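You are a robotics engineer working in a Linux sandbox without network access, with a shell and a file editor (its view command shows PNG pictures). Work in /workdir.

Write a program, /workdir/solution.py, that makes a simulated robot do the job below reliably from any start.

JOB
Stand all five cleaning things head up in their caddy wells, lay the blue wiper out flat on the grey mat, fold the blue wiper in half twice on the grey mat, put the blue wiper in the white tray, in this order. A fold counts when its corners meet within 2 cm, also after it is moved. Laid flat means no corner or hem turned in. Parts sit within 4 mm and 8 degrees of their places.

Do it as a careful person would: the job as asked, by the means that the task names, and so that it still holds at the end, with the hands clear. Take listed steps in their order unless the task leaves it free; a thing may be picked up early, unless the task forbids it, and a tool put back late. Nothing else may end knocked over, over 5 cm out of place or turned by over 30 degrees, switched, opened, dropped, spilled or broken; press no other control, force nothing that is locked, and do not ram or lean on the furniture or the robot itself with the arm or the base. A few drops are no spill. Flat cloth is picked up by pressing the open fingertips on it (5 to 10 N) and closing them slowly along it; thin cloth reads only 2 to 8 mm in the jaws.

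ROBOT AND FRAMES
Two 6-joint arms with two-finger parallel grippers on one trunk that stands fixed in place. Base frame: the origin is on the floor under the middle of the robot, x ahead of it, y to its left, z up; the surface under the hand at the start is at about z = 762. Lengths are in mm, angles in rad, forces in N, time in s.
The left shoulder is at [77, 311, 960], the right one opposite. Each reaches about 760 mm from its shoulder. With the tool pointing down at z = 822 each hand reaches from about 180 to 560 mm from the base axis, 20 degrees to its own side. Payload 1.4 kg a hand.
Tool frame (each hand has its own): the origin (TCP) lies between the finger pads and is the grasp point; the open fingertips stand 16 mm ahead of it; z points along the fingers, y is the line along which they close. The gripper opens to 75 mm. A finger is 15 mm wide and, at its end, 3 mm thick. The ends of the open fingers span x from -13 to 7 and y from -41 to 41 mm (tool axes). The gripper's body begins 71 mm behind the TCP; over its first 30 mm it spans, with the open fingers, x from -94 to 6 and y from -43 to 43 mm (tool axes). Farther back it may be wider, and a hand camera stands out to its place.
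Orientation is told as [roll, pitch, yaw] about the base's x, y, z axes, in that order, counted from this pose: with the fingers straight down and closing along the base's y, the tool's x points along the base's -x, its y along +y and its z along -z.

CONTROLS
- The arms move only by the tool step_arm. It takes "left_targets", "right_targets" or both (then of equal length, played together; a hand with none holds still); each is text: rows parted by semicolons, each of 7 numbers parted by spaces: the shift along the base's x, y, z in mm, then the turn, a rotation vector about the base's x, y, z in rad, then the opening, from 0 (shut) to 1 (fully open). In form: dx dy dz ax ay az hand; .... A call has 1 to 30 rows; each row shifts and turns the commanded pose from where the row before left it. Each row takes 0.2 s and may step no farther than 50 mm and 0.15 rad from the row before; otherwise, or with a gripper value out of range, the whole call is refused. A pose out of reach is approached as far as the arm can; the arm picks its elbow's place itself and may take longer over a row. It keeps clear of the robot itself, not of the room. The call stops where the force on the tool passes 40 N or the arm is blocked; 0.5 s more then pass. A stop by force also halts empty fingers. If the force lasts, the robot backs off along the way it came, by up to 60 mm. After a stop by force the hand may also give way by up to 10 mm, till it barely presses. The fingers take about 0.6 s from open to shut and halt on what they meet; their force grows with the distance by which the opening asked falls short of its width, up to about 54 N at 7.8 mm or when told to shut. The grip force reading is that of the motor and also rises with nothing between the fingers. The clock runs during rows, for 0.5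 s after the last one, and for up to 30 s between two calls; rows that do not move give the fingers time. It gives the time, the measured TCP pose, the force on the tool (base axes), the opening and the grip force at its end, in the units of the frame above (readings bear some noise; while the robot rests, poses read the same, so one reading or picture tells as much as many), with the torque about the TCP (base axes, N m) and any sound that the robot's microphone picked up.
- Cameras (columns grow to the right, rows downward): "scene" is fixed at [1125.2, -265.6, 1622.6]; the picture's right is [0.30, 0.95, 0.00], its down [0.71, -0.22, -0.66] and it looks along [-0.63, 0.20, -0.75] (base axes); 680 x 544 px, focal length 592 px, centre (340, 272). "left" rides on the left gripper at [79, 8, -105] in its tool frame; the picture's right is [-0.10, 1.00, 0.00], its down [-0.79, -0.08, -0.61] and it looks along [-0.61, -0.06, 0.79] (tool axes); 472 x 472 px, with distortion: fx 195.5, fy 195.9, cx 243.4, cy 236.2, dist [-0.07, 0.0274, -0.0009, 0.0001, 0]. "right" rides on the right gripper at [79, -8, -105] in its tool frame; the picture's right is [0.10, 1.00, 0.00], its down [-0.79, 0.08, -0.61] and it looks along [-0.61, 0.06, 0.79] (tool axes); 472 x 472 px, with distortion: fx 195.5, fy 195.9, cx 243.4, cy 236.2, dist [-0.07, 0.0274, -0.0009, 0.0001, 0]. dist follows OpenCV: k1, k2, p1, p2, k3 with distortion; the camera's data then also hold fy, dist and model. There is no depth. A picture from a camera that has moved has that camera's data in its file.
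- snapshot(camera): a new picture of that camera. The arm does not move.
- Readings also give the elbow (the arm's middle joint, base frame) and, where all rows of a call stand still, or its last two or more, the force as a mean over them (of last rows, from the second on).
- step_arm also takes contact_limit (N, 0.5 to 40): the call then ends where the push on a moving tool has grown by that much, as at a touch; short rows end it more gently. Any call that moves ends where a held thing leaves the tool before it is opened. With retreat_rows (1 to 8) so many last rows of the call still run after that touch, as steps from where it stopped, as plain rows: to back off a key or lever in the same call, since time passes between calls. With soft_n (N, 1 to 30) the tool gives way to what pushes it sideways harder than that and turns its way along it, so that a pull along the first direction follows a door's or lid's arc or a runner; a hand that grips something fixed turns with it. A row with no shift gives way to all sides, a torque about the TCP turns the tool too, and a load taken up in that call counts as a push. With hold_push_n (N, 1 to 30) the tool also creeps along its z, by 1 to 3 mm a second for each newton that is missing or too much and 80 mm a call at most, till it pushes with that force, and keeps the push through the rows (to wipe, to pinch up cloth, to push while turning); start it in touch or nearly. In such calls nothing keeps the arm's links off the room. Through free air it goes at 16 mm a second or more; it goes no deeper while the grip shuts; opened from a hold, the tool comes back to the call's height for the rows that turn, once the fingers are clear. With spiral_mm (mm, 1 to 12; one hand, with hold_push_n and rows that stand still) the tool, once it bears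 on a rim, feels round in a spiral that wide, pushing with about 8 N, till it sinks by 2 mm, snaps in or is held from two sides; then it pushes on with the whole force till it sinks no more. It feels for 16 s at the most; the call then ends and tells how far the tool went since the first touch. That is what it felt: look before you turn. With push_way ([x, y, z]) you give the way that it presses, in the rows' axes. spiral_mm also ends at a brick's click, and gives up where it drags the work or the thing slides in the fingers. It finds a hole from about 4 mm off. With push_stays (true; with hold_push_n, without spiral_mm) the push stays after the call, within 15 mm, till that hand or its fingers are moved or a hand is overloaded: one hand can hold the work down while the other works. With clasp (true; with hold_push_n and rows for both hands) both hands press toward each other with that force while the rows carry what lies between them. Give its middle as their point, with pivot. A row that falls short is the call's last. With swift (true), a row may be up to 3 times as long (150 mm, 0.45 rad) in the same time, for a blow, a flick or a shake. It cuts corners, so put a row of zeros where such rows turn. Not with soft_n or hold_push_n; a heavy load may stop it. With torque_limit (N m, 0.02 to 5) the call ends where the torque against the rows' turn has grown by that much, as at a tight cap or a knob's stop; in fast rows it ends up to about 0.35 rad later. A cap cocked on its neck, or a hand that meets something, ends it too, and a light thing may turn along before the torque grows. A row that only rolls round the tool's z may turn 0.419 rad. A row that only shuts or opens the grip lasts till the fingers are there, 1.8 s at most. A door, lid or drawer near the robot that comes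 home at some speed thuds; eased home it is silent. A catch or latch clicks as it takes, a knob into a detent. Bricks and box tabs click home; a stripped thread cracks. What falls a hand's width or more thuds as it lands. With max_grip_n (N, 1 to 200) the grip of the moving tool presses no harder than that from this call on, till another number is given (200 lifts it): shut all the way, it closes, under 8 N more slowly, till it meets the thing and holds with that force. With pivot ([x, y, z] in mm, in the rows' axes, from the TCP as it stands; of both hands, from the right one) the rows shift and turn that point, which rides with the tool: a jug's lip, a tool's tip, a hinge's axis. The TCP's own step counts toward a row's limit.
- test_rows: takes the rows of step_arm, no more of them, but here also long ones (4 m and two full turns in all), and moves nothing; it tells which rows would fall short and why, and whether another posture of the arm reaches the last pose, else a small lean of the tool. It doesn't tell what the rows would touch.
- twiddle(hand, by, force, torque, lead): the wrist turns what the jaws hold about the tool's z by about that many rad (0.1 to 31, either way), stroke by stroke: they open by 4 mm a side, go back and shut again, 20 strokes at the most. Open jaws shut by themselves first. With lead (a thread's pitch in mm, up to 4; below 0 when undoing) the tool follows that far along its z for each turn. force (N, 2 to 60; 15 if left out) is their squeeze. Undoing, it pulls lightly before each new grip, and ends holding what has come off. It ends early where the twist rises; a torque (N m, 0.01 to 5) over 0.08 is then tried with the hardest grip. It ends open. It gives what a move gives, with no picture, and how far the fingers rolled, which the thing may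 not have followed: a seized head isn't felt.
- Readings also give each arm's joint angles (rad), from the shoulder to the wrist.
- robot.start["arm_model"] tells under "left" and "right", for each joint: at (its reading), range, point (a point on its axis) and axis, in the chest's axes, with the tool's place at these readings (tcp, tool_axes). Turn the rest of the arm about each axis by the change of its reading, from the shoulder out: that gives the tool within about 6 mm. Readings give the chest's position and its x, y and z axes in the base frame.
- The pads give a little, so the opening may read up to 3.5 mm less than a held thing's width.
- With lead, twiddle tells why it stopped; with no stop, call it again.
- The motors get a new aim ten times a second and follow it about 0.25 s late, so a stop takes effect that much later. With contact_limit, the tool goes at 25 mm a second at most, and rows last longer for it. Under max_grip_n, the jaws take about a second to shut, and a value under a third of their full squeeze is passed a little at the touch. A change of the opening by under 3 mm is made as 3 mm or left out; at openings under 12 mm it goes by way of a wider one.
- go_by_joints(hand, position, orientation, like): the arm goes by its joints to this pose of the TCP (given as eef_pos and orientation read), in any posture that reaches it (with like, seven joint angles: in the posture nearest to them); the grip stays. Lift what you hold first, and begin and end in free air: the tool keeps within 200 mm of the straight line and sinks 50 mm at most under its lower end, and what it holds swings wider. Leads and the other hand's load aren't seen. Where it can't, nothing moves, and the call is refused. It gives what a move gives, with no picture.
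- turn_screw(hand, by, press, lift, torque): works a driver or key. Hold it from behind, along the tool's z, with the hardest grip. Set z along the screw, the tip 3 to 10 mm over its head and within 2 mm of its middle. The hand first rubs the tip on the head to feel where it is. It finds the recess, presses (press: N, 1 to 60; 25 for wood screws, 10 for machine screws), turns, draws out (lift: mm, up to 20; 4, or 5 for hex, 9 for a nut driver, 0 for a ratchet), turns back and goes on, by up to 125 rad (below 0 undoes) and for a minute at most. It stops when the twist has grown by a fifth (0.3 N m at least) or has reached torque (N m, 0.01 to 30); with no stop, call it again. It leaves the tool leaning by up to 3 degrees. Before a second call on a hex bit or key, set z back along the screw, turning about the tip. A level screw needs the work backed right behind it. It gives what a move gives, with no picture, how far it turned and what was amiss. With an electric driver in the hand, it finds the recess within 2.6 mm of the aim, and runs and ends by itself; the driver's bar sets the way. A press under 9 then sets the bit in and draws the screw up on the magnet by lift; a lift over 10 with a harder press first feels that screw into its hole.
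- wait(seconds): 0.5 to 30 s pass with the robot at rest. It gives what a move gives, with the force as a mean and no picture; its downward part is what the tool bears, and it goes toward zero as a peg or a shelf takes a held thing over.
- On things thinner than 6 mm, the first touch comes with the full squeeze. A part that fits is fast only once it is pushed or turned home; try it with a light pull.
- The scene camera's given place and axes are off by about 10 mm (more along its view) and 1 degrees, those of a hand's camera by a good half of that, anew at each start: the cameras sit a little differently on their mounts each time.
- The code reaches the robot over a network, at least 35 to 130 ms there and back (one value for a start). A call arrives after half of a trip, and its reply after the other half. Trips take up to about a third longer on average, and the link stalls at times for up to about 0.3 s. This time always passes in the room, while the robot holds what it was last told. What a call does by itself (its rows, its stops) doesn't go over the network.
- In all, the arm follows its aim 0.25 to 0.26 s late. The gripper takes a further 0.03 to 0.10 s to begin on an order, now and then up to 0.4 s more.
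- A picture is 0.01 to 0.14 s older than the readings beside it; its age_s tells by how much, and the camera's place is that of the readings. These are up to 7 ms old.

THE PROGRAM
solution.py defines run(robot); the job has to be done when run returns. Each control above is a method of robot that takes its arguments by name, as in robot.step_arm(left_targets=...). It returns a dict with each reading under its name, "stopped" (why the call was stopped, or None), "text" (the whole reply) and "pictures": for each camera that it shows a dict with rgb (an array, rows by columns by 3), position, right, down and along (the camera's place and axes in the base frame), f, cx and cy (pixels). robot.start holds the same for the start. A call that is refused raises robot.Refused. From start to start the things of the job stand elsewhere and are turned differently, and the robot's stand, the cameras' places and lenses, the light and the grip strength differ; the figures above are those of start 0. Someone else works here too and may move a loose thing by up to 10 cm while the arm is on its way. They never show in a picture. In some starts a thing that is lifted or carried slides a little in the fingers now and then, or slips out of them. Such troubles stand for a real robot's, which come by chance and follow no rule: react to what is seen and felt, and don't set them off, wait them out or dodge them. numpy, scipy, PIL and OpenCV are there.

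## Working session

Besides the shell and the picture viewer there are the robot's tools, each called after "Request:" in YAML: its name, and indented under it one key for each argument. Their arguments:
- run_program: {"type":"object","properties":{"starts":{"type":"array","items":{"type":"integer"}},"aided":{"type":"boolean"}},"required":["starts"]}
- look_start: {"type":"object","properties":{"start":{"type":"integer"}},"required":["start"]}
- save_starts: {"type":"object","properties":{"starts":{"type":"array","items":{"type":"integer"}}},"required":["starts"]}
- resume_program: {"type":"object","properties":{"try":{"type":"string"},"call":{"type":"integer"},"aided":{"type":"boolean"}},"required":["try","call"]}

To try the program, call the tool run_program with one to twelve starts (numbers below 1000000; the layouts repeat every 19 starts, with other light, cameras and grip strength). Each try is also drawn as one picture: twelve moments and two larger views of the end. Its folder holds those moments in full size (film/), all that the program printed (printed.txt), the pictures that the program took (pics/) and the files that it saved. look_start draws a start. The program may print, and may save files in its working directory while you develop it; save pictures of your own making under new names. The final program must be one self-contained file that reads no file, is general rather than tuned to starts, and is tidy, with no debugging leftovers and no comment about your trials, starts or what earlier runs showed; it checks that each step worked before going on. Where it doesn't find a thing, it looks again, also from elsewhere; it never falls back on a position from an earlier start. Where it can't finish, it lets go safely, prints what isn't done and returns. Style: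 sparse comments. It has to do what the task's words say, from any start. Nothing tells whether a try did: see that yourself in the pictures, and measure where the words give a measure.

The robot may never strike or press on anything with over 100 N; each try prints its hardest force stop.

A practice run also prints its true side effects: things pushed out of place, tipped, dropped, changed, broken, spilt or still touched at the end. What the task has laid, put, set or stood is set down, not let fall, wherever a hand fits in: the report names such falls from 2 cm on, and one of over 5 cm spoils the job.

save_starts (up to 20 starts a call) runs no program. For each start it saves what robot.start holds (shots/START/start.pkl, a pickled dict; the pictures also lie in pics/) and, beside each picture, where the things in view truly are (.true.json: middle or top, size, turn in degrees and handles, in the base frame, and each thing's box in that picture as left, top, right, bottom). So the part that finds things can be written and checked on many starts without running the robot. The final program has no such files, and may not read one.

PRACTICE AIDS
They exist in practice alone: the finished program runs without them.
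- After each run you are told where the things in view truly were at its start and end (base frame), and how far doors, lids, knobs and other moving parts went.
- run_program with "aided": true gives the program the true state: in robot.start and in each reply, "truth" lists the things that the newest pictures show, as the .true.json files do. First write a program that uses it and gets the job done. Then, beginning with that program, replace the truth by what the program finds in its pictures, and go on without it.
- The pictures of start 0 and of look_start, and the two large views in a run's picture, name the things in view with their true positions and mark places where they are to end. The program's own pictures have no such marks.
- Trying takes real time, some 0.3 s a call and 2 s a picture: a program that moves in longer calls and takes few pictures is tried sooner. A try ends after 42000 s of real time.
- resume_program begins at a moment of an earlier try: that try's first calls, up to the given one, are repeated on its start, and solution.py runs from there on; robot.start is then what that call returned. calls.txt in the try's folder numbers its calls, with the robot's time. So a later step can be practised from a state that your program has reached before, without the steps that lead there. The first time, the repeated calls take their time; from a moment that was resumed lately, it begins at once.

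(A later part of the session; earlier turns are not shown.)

View /workdir/v/a.png

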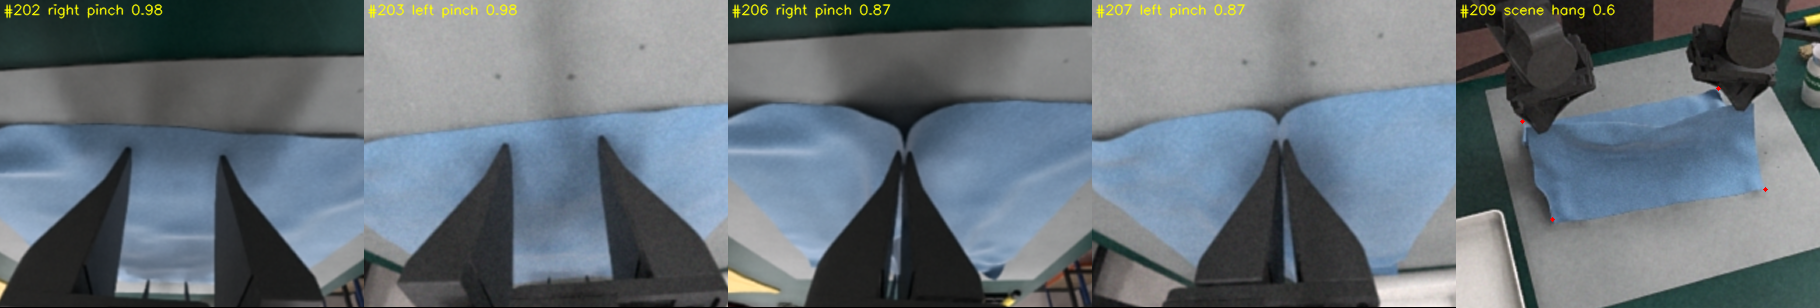

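```bash
cd /workdir && ls && wc -l src/*.py *.py
```

```text
an1.py
an10.py
an11.py
an12.py
an2.py
an3.py
an4.py
an5.py
an6.py
an7.py
an8.py
an9.py
b.sh
build.py
cal.pkl
close.pkl
dev.py
exp_c1.py
exp_c2.py
exp_c3.py
exp_c4.py
exp_cal.py
exp_cal2.py
exp_cl.py
exp_close.py
exp_f3.py
exp_h.py
exp_lib.py
mont.py
parts.txt
pics
runs
sh.py
shots
show.py
solution.py
src
start0
t1.py
t2.py
v
   129 src/arm.py
   109 src/cam.py
    49 src/debug.py
    77 src/geom.py
    86 src/kin.py
    32 src/lab.py
    37 src/models.py
   203 src/rig.py
   167 src/shape.py
    37 src/space.py
    10 an1.py
    33 an10.py
    18 an11.py
    12 an12.py
    36 an2.py
    32 an3.py
    24 an4.py
    20 an5.py
     4 an6.py
    16 an7.py
    62 an8.py
     9 an9.py
    11 build.py
    71 dev.py
    29 exp_c1.py
    32 exp_c2.py
     9 exp_c3.py
    10 exp_c4.py
    27 exp_cal.py
    10 exp_cal2.py
   137 exp_cl.py
    18 exp_close.py
    13 exp_f3.py
    25 exp_h.py
    26 exp_lib.py
    12 mont.py
    14 sh.py
    10 show.py
  1088 solution.py
     7 t1.py
    11 t2.py
  2762 total
```

```bash
cd /workdir && cat src/geom.py src/debug.py src/kin.py src/cam.py
```

```text
import time

import cv2
import numpy as np
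from scipy import ndimage, optimize
from scipy.spatial.transform import Rotation

X, Y, Z = np.eye(3)
TOOL_DOWN = np.diag([-1.0, 1.0, -1.0])
SIDES = ("left", "right")


def vec(*values):
    return np.array(values, float)


def norm(v):
    return float(np.linalg.norm(v))


def unit(v):
    v = np.asarray(v, float)
    return v / np.maximum(np.linalg.norm(v, axis=-1, keepdims=True), 1e-9)


def rot(rotvec):
    return cv2.Rodrigues(np.asarray(rotvec, float))[0]


def rotvec(R):
    return Rotation.from_matrix(R[:3, :3]).as_rotvec()


def wrap(angle, period=2 * np.pi):
    return (angle + period / 2) % period - period / 2


def heading(angle):
    return vec(np.cos(angle), np.sin(angle), 0)


def bearing(v):
    return float(np.arctan2(v[1], v[0]))


def pose(p=(0, 0, 0), R=None):
    T = np.eye(4)
    T[:3, 3] = p
    if R is not None:
        T[:3, :3] = R
    return T


def inv(T):
    return pose(-T[:3, :3].T @ T[:3, 3], T[:3, :3].T)


def apply(T, points):
    return np.asarray(points, float) @ T[:3, :3].T + T[:3, 3]


def shifted(T, shift):
    return pose(T[:3, 3] + shift, T[:3, :3])


def nudged(T, twist):
    """T shifted by twist[:3] and turned about its own origin by twist[3:]."""
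    return pose(T[:3, 3] + twist[:3], rot(twist[3:]) @ T[:3, :3])


def twist_between(A, B):
    return np.r_[B[:3, 3] - A[:3, 3], rotvec(B[:3, :3] @ A[:3, :3].T)]


def tool_pose(p, yaw=0.0, lean=0.0, way=0.0):
    """Fingers down, turned by yaw, then leaned so that they point toward the heading `way`."""
    return pose(p, rot(lean * np.cross(heading(way), Z)) @ rot(yaw * Z) @ TOOL_DOWN)
import pickle, os, base64, zlib
np.set_printoptions(precision=1, suppress=True, linewidth=200)
LOG = []
STATE = {}
def log(*a):
    with open("dbg.txt", "a") as f:
        print("[%.0f #%d]" % (STATE["rig"].reply.get("t", 0), STATE["rig"].robot.n) if "rig" in STATE else "", *a, file=f)
class Spy:
    def __init__(s, robot):
        s.r = robot; s.start = robot.start; s.Refused = robot.Refused; s.truth = robot.start.get("truth"); s.n = 0
    def __getattr__(s, name):
        f = getattr(s.r, name)
        def call(**k):
            r = f(**k); s.n += 1
            if name == "snapshot": s.truth = r.get("truth")
            return r
        return call
def record(rig, view, picture):
    STATE["rig"] = rig
    view.number = rig.robot.n
    LOG.append(dict(n=rig.robot.n, cam=view.name, view=view, lens={k: v for k, v in picture.items() if k != "rgb"}, gain=rig.gains[view.name].copy(),
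                    truth=rig.robot.truth, tools={s: a.pose for s, a in rig.arms.items()}, gaps={s: a.gap for s, a in rig.arms.items()},
                    joints={s: a.joints for s, a in rig.arms.items()}, t=rig.reply.get("t"), tag=STATE.get("tag")))
    for e in LOG[-12:-11]:
        if "view" in e: e["pose"] = e.pop("view").pose
def dump(rig, **more):
    out = [{**{k: v for k, v in e.items() if k != "view"}, **({"pose": e["view"].pose} if "view" in e else {})} for e in LOG]
    arms = {s: dict(error=a.error, doubt=a.doubt, mount=a.mount, tips=[t[:2] for t in a.tips], sightings=a.sightings) for s, a in rig.arms.items()}
    start = {k: v for k, v in rig.robot.start.items() if k != "pictures"}
    pickle.dump(dict(log=out, arms=arms, mat=rig.mat.pose if rig.mat else None, scene=rig.scene_pose, start=start, gains=rig.gains, **more), open("log.pkl", "wb"))
def truth(rig, name):
    return next((t for t in rig.robot.truth or [] if name in t["name"]), None)
def checkpoint(rig, name, **more):
    """Saves what a resumed run needs."""
    st = STATE.get("start") or rig.robot.start
    start = {k: v for k, v in st.items() if k not in ("pictures", "text")}
    start["pictures"] = {c: {**p, "rgb": np.zeros((4, 4, 3), np.uint8)} for c, p in st["pictures"].items()}
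    arms = {s: dict(error=a.error, doubt=a.doubt, sightings=a.sightings, tips=[t[:2] for t in a.tips], opening=a.opening, command=a.command) for s, a in rig.arms.items()}
    pickle.dump(dict(n=rig.robot.n, start=start, arms=arms, mat=rig.mat.pose, scene=rig.scene_pose, gains=rig.gains, more=more), open(f"cp_{rig.robot.n:04d}_{name}.pkl", "wb"))
def restore(robot):
    D = pickle.loads(zlib.decompress(base64.b64decode(RESUME)))
    spy = Spy(robot); now = spy.start; spy.start = STATE["start"] = D["start"]; spy.n = D["n"]
    rig = Rig(spy); STATE["rig"] = rig
    rig.mat, rig.scene_pose, rig.gains = Body(MAT, D["mat"]), D["scene"], D["gains"]
    rig.note(now)
    for s, a in rig.arms.items():
        a.__dict__.update(D["arms"][s]); v = View(D["start"]["pictures"][s]); a.tips = [(*t, v.pixels) for t in a.tips]
    return rig, D["more"]
RESUME = None
def turns(axis, angles):
    """Rotation matrices about one axis for an array of angles."""
    K = np.cross(np.eye(3), axis)
    angles = np.asarray(angles, float)[..., None, None]
    return np.eye(3) + np.sin(angles) * K + (1 - np.cos(angles)) * (K @ K)


class Chain:
    """Kinematics of an arm with a base turn, three parallel joints and two crossing wrist joints."""

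    JOINTS = [0, 1, 3, 4, 5, 6]

    def __init__(self, start, side):
        model = start["arm_model"][side]
        chest = pose(start["chest position"])
        pick = lambda key: np.array(model[key], float)[self.JOINTS]
        self.at, self.range = pick("at"), pick("range")
        self.point, self.axis = apply(chest, pick("point")), unit(pick("axis"))
        R = Rotation.from_matrix(np.array(model["tool_axes"], float).T).as_matrix()
        self.tool = chest @ pose(model["tcp"], R)
        self.base = self.point[0]
        self.outward = np.cross(self.axis[1], Z)
        wrist = self.point[4] + self.axis[4] * ((self.point[5] - self.point[4]) @ self.axis[4])
        self.wrist = apply(inv(self.tool), wrist)
        self.links = self.in_plane(np.array([*self.point[1:4], wrist]))

    def in_plane(self, points):
        """Height plus i times reach: a turn of the parallel joints is then a complex factor."""
        return points[..., 2] + 1j * ((points - self.base) @ self.outward)

    def frames(self, q):
        """Tool pose, joint points and joint axes for joint angles (..., 6)."""
        q = np.asarray(q, float)
        R, t = np.broadcast_to(np.eye(3), q.shape[:-1] + (3, 3)), np.zeros(3)
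        points, axes = [], []
        for j in range(6):
            points.append(R @ self.point[j] + t)
            axes.append(R @ self.axis[j])
            R = R @ turns(self.axis[j], q[..., j] - self.at[j])
            t = points[j] - R @ self.point[j]
        T = np.zeros(q.shape[:-1] + (4, 4))
        T[..., :3, :3], T[..., :3, 3], T[..., 3, 3] = R, t, 1
        return T @ self.tool, np.stack(points, -2), np.stack(axes, -2)

    def forward(self, q):
        return self.frames(q)[0]

    def inverse(self, T):
        """Joint angles (elbow up) for tool poses (..., 4, 4); beyond its reach the elbow's is far out of range."""
        R = T[..., :3, :3]
        wrist = R @ self.wrist + T[..., :3, 3] - self.base
        swing = wrap(np.arctan2(wrist[..., 1], wrist[..., 0]) - bearing(self.outward))
        M = turns(Z, -swing) @ R @ self.tool[:3, :3].T
        across, fifth, sixth = self.axis[1], self.axis[4], self.axis[5]
        aim = M @ sixth
        slope, level = across @ np.cross(fifth, sixth), across @ sixth
        sway = np.arcsin(np.clip(aim @ across * np.sign(slope), -1, 1)) - np.arctan(level / slope)
        flat = lambda v: v[..., 2] + 1j * (v @ self.outward)
        pitch = np.angle(flat(aim) / flat(turns(fifth, sway) @ sixth))
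        spun = np.swapaxes(turns(across, pitch) @ turns(fifth, sway), -1, -2) @ M @ fifth
        roll = np.arctan2(spun @ np.cross(sixth, fifth), spun @ fifth)
        upper, fore, last = np.diff(self.links)
        span = (wrist[..., 2] + self.base[2] + 1j * np.hypot(wrist[..., 0], wrist[..., 1])
                - last * np.exp(1j * pitch) - self.links[0])
        cosine = (np.abs(span) ** 2 - abs(upper) ** 2 - abs(fore) ** 2) / (2 * abs(upper) * abs(fore))
        elbow = np.arccos(np.clip(cosine, -1, 1)) - np.angle(fore / upper)
        shoulder = np.angle(span / (upper + fore * np.exp(1j * elbow)))
        q = self.at + np.stack([swing * self.axis[0, 2], shoulder, elbow - np.clip(cosine - 1, 0, 0.2) * 5,
                                pitch - shoulder - elbow, sway, roll], -1)
        middle = self.range.mean(1)
        return middle + wrap(q - middle)

    def margin(self, q):
        """How far the joints are from their ends; a nearly straight elbow counts as one."""
        low = self.range[:, 0] + vec(0, 0, 0.25, 0, 0.1, 0)
        high = self.range[:, 1] - vec(0, 0, 0, 0, 0.1, 0)
        return np.minimum(q - low, high - q).min(-1)

    def loads(self, q):
        """Rough gravity torques on the joints, N m."""
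        T, points, axes = self.frames(q)
        hand = T[..., :3, :3] @ vec(-45, 0, -90) + T[..., :3, 3]
        centres = np.concatenate([(points[..., 1:5, :] + points[..., 2:6, :]) / 2, hand[..., None, :]], -2)
        weights = vec(11.8, 8.8, 4.4, 3.9, 6.9) * (np.arange(1, 6) >= np.arange(6)[:, None])
        moments = weights @ centres - weights.sum(1)[:, None] * points
        return (np.cross(moments, -Z) * axes).sum(-1) / 1000
# Ranges of log(red / green), log(blue / green) and brightness, where the mat reads (140, 140, 140).
COLOURS = {
    "mat": ((-0.08, 0.10), (-0.07, 0.07), (80, 215)),
    "table": ((-1.6, -0.13), (-0.25, 0.03), (12, 170)),
    "wiper": ((-0.85, -0.15), (0.14, 0.50), (28, 255)),
    "slate": ((-0.22, 0.00), (0.10, 0.32), (50, 215)),
    "white": ((-0.13, 0.12), (-0.10, 0.08), (70, 260)),
    "tray": ((-0.06, 0.12), (-0.09, 0.06), (95, 260)),
    "frosted": ((-0.15, 0.15), (-0.10, 0.08), (45, 220)),
    "black": ((-0.10, 0.25), (-0.08, 0.22), (5, 95)),
    "green": ((-1.8, -0.35), (-0.9, -0.33), (25, 170)),
    "orange": ((0.25, 1.3), (-1.9, -0.35), (55, 260)),
    "yellow": ((-0.03, 0.20), (-2.2, -0.50), (70, 260)),
    "blue": ((-2.6, -0.45), (0.28, 1.0), (35, 260)),
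    "bristle": ((0.08, 0.28), (-0.50, -0.16), (50, 235)),
}


def likeness(rgb, colour):
    red, green, blue = (rgb[..., k] + 6.0 for k in range(3))
    value = np.maximum(np.maximum(red, green), blue) - 6.0
    soft = 0.035 + 1.2 / green
    (r0, r1), (b0, b1), (v0, v1) = COLOURS[colour]
    r, b = np.log(red / green), np.log(blue / green)
    out = (np.maximum(np.maximum(r0 - r, r - r1), 0) ** 2 + np.maximum(np.maximum(b0 - b, b - b1), 0) ** 2) / soft ** 2
    out += (np.maximum(v0 - value, 0) / (0.15 * v0)) ** 2 + (np.maximum(value - v1, 0) / (0.1 * v1)) ** 2
    return np.exp(-0.5 * out)


class View:
    """A colour-balanced picture with its lens and the camera's pose."""

    def __init__(self, picture, gain=(1.06, 1.0, 1.0)):
        self.raw = np.asarray(picture["rgb"])
        self.height, self.width = self.raw.shape[:2]
        axes = np.array([picture[k] for k in ("right", "down", "along")], float).T
        self.told = pose(picture["position"], Rotation.from_matrix(axes).as_matrix())
        self.pose, self.spread = self.told, None
        self.focal = vec(picture["f"], picture.get("fy", picture["f"]))
        self.centre = vec(picture["cx"], picture["cy"]) - 0.5
        self.dist = np.array(picture.get("dist", [0] * 5), float)
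        self.image = cv2.GaussianBlur(self.raw.astype(np.float32), (0, 0), 0.6) * np.float32(gain)
        self.covered = np.zeros((self.height, self.width), np.float32)
        self.maps = {}

    @property
    def eye(self):
        return self.pose[:3, 3]

    def distort(self, x, y):
        k1, k2, p1, p2, k3 = self.dist
        r2 = np.minimum(x * x + y * y, 5.0)
        gain = 1 + r2 * (k1 + r2 * (k2 + r2 * k3))
        return (x * gain + 2 * p1 * x * y + p2 * (r2 + 2 * x * x),
                y * gain + p1 * (r2 + 2 * y * y) + 2 * p2 * x * y)

    def pixels(self, local):
        depth = np.maximum(local[..., 2], 0.01)
        bent = self.distort(local[..., 0] / depth, local[..., 1] / depth)
        return np.stack(bent, -1) * self.focal + self.centre

    def project(self, points):
        return self.pixels(apply(inv(self.pose), points))

    def rays(self, pixels):
        seen = (np.asarray(pixels, float) - self.centre) / self.focal
        flat = seen.copy()
        for _ in range(12):
            flat += 0.8 * (seen - np.stack(self.distort(flat[..., 0], flat[..., 1]), -1))
        return unit(np.concatenate([flat, np.ones_like(flat[..., :1])], -1)) @ self.pose[:3, :3].T

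    def on_level(self, pixels, z):
        rays = self.rays(pixels)
        return self.eye + rays * (z - self.eye[2]) / np.minimum(rays[..., 2:], -1e-3)

    def sample(self, pixels, image=None):
        image = self.image if image is None else image
        shape = np.shape(pixels)[:-1]
        flat = np.clip(np.reshape(pixels, (-1, 2)), -10, 2000)
        padded = np.zeros(((len(flat) // 512 + 1) * 512, 2), np.float32)
        padded[:len(flat)] = flat
        got = cv2.remap(image, padded.reshape(-1, 512, 2), None, cv2.INTER_LINEAR, borderMode=cv2.BORDER_REPLICATE)
        return got.reshape(len(padded), -1)[:len(flat)].reshape(shape + image.shape[2:])

    def shows(self, pixels, border=3):
        inside = ((pixels[..., 0] > border) & (pixels[..., 0] < self.width - 1 - border)
                  & (pixels[..., 1] > border) & (pixels[..., 1] < self.height - 1 - border))
        return inside & (self.sample(pixels, self.covered) < 0.5)

    def map(self, colour):
        if colour not in self.maps:
            self.maps[colour] = likeness(self.image, colour).astype(np.float32)
        return self.maps[colour]

    def evidence(self, points, colour):
        """How much the picture shows this colour at these places, and which of them it shows at all."""
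        pixels = self.project(points)
        shown = self.shows(pixels)
        return self.sample(pixels, self.map(colour)) * shown, shown

    def cover(self, corners):
        """Marks what a convex solid with these corners hides."""
        local = apply(inv(self.pose), corners)
        pairs = np.triu_indices(len(local), 1)
        local = np.concatenate([local[pairs[0]] * f + local[pairs[1]] * (1 - f) for f in np.linspace(0, 1, 5)])
        local = local[local[:, 2] > 0.3 * np.linalg.norm(local, axis=1)]
        if len(local) > 2:
            hull = cv2.convexHull(np.round(self.pixels(local)).astype(np.int32))
            cv2.fillConvexPoly(self.covered, hull, 1.0)
```

```bash
cd /workdir && cat src/shape.py src/models.py src/space.py
```

```text
class Shape:
    """A stack of round or oblong sections along z: (foot, top, half size at foot, at top, colour)."""

    def __init__(self, sections, step=3.0, beside=None):
        self.sections, self.step, self.beside = sections, step, beside
        self.round = np.isscalar(sections[0][2])
        self.length = max(section[1] for section in sections)
        self.radius = max(norm(np.atleast_1d(half)) for section in sections for half in section[2:4])
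        self.edges = []
        for foot, top, low, high, colour in sections:
            if colour:
                self.add_solid(self.ring(low, foot), self.ring(high, top), colour)

    def ring(self, half, z):
        if self.round:
            angles = np.arange(40) * np.pi / 20
            return np.c_[half * np.cos(angles), half * np.sin(angles), np.full(40, z)]
        return np.c_[np.array([[1, -1], [1, 1], [-1, 1], [-1, -1]]) * half, np.full(4, z)]

    def add_edge(self, a, b, faces, colour):
        count = max(1, round(norm(b - a) / self.step))
        for f in (np.arange(count) + 0.5) / count:
            self.edges.append((a + f * (b - a), unit(b - a), *faces, min(1.0, norm(b - a) / self.step), colour))
        self.table = None

    def add_solid(self, low, high, colour):
        sides = unit(np.cross(np.roll(low, -1, 0) - low, high - low))
        for k, side in enumerate(sides):
            after = (k + 1) % len(low)
            self.add_edge(low[k], low[after], (side, -Z, side - Z), colour)
            self.add_edge(high[k], high[after], (side, Z, side + Z), colour)
            self.add_edge(low[k], high[k], (side, sides[k - 1], side + sides[k - 1]), colour)

    def add_rim(self, ring, colour, hole=False):
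        """The border of a level face: an edge from whichever side above it is seen."""
        for a, b in zip(ring, np.roll(ring, -1, 0)):
            self.add_edge(a, b, (Z, -Z, np.cross(b - a, -Z if hole else Z)), colour)

    def gap(self, local):
        """Distance of points from the surface, below zero inside."""
        gaps = []
        for foot, top, low, high, _ in self.sections:
            f = np.clip((local[..., 2] - foot) / (top - foot), 0, 1)
            if self.round:
                across = [np.hypot(local[..., 0], local[..., 1]) - (low + f * (high - low))]
            else:
                across = [np.abs(local[..., k]) - (low[k] + f * (high[k] - low[k])) for k in (0, 1)]
            parts = np.array(across + [np.maximum(foot - local[..., 2], local[..., 2] - top)])
            gaps.append(np.sqrt((np.maximum(parts, 0) ** 2).sum(0)) + np.minimum(parts.max(0), 0))
        return np.min(gaps, 0)

    def outline(self, eye):
        """Points of the outline seen from eye, with tangent, outward direction, weight and colour."""
        if self.table is None:
            self.table = [np.array(column) for column in zip(*self.edges)]
        point, tangent, first, second, out, weight, colour = self.table
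        toward = unit(eye - point)
        keep = ((first * toward).sum(1) > 0) != ((second * toward).sum(1) > 0)
        return point[keep], tangent[keep], unit(out[keep]), weight[keep], colour[keep]


class Body:
    """A shape at a pose, with the covariance of that pose (None where it is taken as known)."""

    def __init__(self, shape, T=None, spread=None):
        self.shape, self.pose, self.spread = shape, T, spread
        self.found = self.share = 0.0

    def gap(self, points):
        return self.shape.gap(apply(inv(self.pose), points))


def spread_of(shift, turn):
    return np.diag(np.r_[np.broadcast_to(shift, 3), np.radians(np.broadcast_to(turn, 3))] ** 2)


def hidden(points, eye, solids):
    out = np.zeros(len(points), bool)
    if len(points) and solids:
        runs = np.r_[np.arange(2, 30, 3.0), np.arange(30, 220, 6.0)]
        along = points[:, None] + unit(eye - points)[:, None] * runs[:, None]
        for solid in solids:
            out |= solid.gap(along).min(1) < -0.3
    return out


def find_edges(view, pixels, normals, colours, reach, beside):
    """Searches along each normal for the place where its colour ends."""
    offsets = np.arange(-reach - 3, reach + 3.01, 0.5)
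    profile = view.sample(pixels[:, None] + normals[:, None] * offsets[:, None])
    width = len(offsets) - 12
    part = lambda shift: profile[:, 6 + shift:6 + shift + width]
    inner, outer = (part(-3) + part(-4)) / 2, (part(3) + part(4)) / 2
    slope = np.linalg.norm(part(1) - part(-1), axis=2)
    score = np.zeros(slope.shape)
    for colour in set(colours):
        rows = colours == colour
        other = likeness(outer[rows], beside) if beside else 1 - likeness(outer[rows], colour)
        if colour == "slate":
            other = np.maximum(other, np.clip((inner[rows].sum(2) / (outer[rows].sum(2) + 1) - 1.1) * 4, 0, 1))
        score[rows] = likeness(inner[rows], colour) * other
    score *= slope / (slope + 0.06 * inner.max(2) + 3) * np.exp(-0.4 * (offsets[6:-6] / reach) ** 2)
    score[:, 1:-1] *= (slope[:, 1:-1] >= slope[:, :-2]) & (slope[:, 1:-1] >= slope[:, 2:])
    best = score[:, 1:-1].argmax(1) + 1
    rows = np.arange(len(pixels))
    before, peak, after = (slope[rows, best + k] for k in (-1, 0, 1))
    found = offsets[6:-6][best] + 0.25 * (before - after) / np.minimum(before - 2 * peak + after, -1e-3)
    found = pixels + normals * found[:, None]
    return found, (score[rows, best] > 0.15) & view.shows(found)


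def match_outline(view, body, reach, solids):
    point, tangent, out, weight, colour = body.shape.outline(apply(inv(body.pose), view.eye))
    world = apply(body.pose, point)
    pixels = view.project(world)
    keep = view.shows(pixels)
    keep[keep] = ~hidden(world[keep], view.eye, solids)
    if not keep.any():
        return None
    point, world, pixels, weight = point[keep], world[keep], pixels[keep], weight[keep]
    tangent = view.project(world + 0.1 * tangent[keep] @ body.pose[:3, :3].T) - pixels
    normal = unit(np.c_[tangent[:, 1], -tangent[:, 0]])
    outward = view.project(world + 0.1 * out[keep] @ body.pose[:3, :3].T) - pixels
    normal *= np.where((outward * normal).sum(1) < 0, -1, 1)[:, None]
    weight = weight * np.minimum(np.linalg.norm(tangent, axis=1) * 10 * body.shape.step / 3, 1.5)
    found, good = find_edges(view, pixels, normal, colour[keep], reach, body.shape.beside)
    return point[good], found[good], normal[good], weight[good], weight.sum()


def align(views, bodies, reaches=(8, 4, 2, 2), others=()):
    """Moves the uncertain cameras and bodies until the outlines lie on the pictures' edges."""
    free = [item for item in (*views, *bodies) if item.spread is not None]
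    slot = {id(item): slice(6 * k, 6 * k + 6) for k, item in enumerate(free)}
    start = [item.pose for item in free]
    prior = np.zeros((6 * len(free),) * 2)
    for item in free:
        prior[slot[id(item)], slot[id(item)]] = np.linalg.inv(item.spread)
    x = np.zeros(len(prior))
    solids = [body for body in (*bodies, *others) if body.shape.length > 3]
    for reach in reaches:
        matches = [(view, body, match_outline(view, body, reach, solids)) for view in views for body in bodies]
        matches = [match for match in matches if match[2] is not None]
        for scale in (reach / 2, reach / 4, reach / 5):
            info, pull = np.zeros_like(prior), np.zeros_like(x)
            tally = {id(body): [0.0, 1e-6] for body in bodies}
            for view, body, (point, found, normal, weight, total) in matches:
                world = apply(body.pose, point)
                pixels = view.project(world)
                miss = ((pixels - found) * normal).sum(1)
                slope = np.stack([((view.project(world + 0.1 * a) - pixels) * normal).sum(1) * 10 for a in (X, Y, Z)], 1)
                J = np.zeros((len(point), len(x)))
                for item, sign in ((view, -1), (body, 1)):
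                    if id(item) in slot:
                        J[:, slot[id(item)]] = sign * np.c_[slope, np.cross(world - item.pose[:3, 3], slope)]
                w = weight / (1 + (miss / max(scale, 0.5)) ** 2) ** 2 / (0.7 + 0.3 * reach) ** 2 * 2
                info += J.T @ (J * w[:, None])
                pull += J.T @ (w * miss)
                tally[id(body)][0] += weight[np.abs(miss) < 1.2].sum()
                tally[id(body)][1] += total
            if free:
                x -= np.linalg.solve(info + prior, pull + prior @ x)
            for item, first in zip(free, start):
                item.pose = nudged(first, x[slot[id(item)]])
    for body in bodies:
        body.found, body.share = tally[id(body)][0], tally[id(body)][0] / tally[id(body)][1]
    for item in free:
        item.info = info[slot[id(item)], slot[id(item)]]
TABLE, MAT_TOP = 760.0, 761.2
MAT_HALF = vec(195.3, 200.3)
CADDY_HALF, CADDY_TOP = (106.0, 29.0), 34.2
# Each well's place along the caddy and its half size.
WELLS = {"alcohol dispenser": (-76.0, 22.5), "swab tube": (-24.0, 15.5), "flux pen": (14.0, 7.9),
         "board brush": (48.0, (10.7, 6.7)), "gel bottle": (86.0, 11.7)}
SHAPES = {
    "alcohol dispenser": Shape([(0, 34.7, 22.2, 22.2, "white"), (34.7, 60.3, 22, 22, "green"),
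                                (60.3, 64, 22.2, 22.2, "white"), (64, 72, 22.2, 15, "white"),
                                (72, 86, 14, 14, None), (86, 92, 15, 18, None)]),
    "swab tube": Shape([(0, 35, 15, 15, "frosted"), (35, 67.8, 15.2, 15.2, "orange"), (67.8, 71, 15, 15, None),
                        (71, 85, 15.5, 15.5, "orange")]),
    "flux pen": Shape([(0.5, 88.3, 7.5, 7.5, "yellow"), (88.3, 119, 7.5, 6.7, "black")]),
    "board brush": Shape([(0, 98, (10, 5), (10, 5), "black"), (98, 109.5, (10, 5), (10, 5), None),
                          (109.5, 128, (9.3, 5), (9.3, 5), "bristle")]),
    "gel bottle": Shape([(0, 32.7, 11, 11, "blue"), (32.7, 54.9, 11.3, 11.3, "white"), (54.9, 62.7, 11, 8.3, "blue"),
                         (62.7, 73.2, 6.7, 6.7, "white"), (73.2, 88, 3, 2, None)]),
}


def mat_shape():
    shape = Shape([(-2, 0, MAT_HALF, MAT_HALF, None)], step=9, beside="table")
    shape.add_rim(shape.ring(MAT_HALF, 0), "mat")
    return shape


def caddy_shape():
    shape = Shape([(0, CADDY_TOP, CADDY_HALF, CADDY_HALF, None)], step=4)
    shape.add_rim(shape.ring(CADDY_HALF, CADDY_TOP), "slate")
    for place, half in WELLS.values():
        shape.add_rim(Shape([(0, 1, half, half, None)]).ring(half, CADDY_TOP) + place * X, "slate", hole=True)
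    return shape


MAT, CADDY = mat_shape(), caddy_shape()
TRAY = Shape([(0, 25, (109, 109), (110, 110), "tray")], step=8)
BEAM = Body(Shape([(0, 62, (160, 434), (160, 434), None)]), pose((0, 0, 794)))
def apart(first, second):
    """Least distance between two arms' balls, for each of their poses."""
    (a, ra), (b, rb) = ((centres[..., radii > 3.5, :], radii[radii > 3.5]) for centres, radii in (first, second))
    squares = (a ** 2).sum(-1)[..., None] + (b ** 2).sum(-1)[..., None, :] - 2 * a @ np.swapaxes(b, -1, -2)
    return (np.sqrt(np.maximum(squares, 0)) - ra[:, None] - rb).min((-1, -2))


def room(balls, solids):
    """Least distance of the balls from the robot's trunk and these bodies, for each pose."""
    centres, radii = balls
    gaps = [(BEAM.gap(centres[..., :-12, :]) - radii[:-12]).min(-1) - 8]
    for solid in solids:
        near = np.linalg.norm(centres - solid.pose[:3, 3], axis=-1) < radii + solid.shape.length + solid.shape.radius + 40
        gap = np.full(near.shape, 200.0)
        gap[near] = solid.gap(centres[near])
        gaps.append((gap - radii).min(-1))
    return np.min(gaps, 0)


def at_tip(tip, yaw, lean=0.0, way=0.0):
    """The tool pose that has the fingertips at this point."""
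    T = tool_pose(tip, yaw, lean, way)
    return shifted(T, -15 * T[:3, 2])


def stances(arm, tips, yaws, margin=0.1):
    """Poses along a path of the fingertips, leaning outward no more than the arm's reach asks."""
    tips = np.reshape(tips, (-1, 3))
    yaws = np.broadcast_to(yaws, len(tips))
    ways = [bearing(tip - arm.chain.base) for tip in tips]
    leans = np.arange(0, 1.5, 0.05)
    tried = np.array([[at_tip(tip, yaw, lean, way) for lean in leans] for tip, yaw, way in zip(tips, yaws, ways)])
    margins = arm.chain.margin(arm.joints_for(tried))
    least = leans[(np.minimum(margins, margin) - leans * 1e-3).argmax(1)]
    if len(tips) > 2:
        least = ndimage.uniform_filter1d(ndimage.maximum_filter1d(least, 3, mode="nearest"), 3, mode="nearest")
    return np.array([at_tip(*values) for values in zip(tips, yaws, least, ways)])
```

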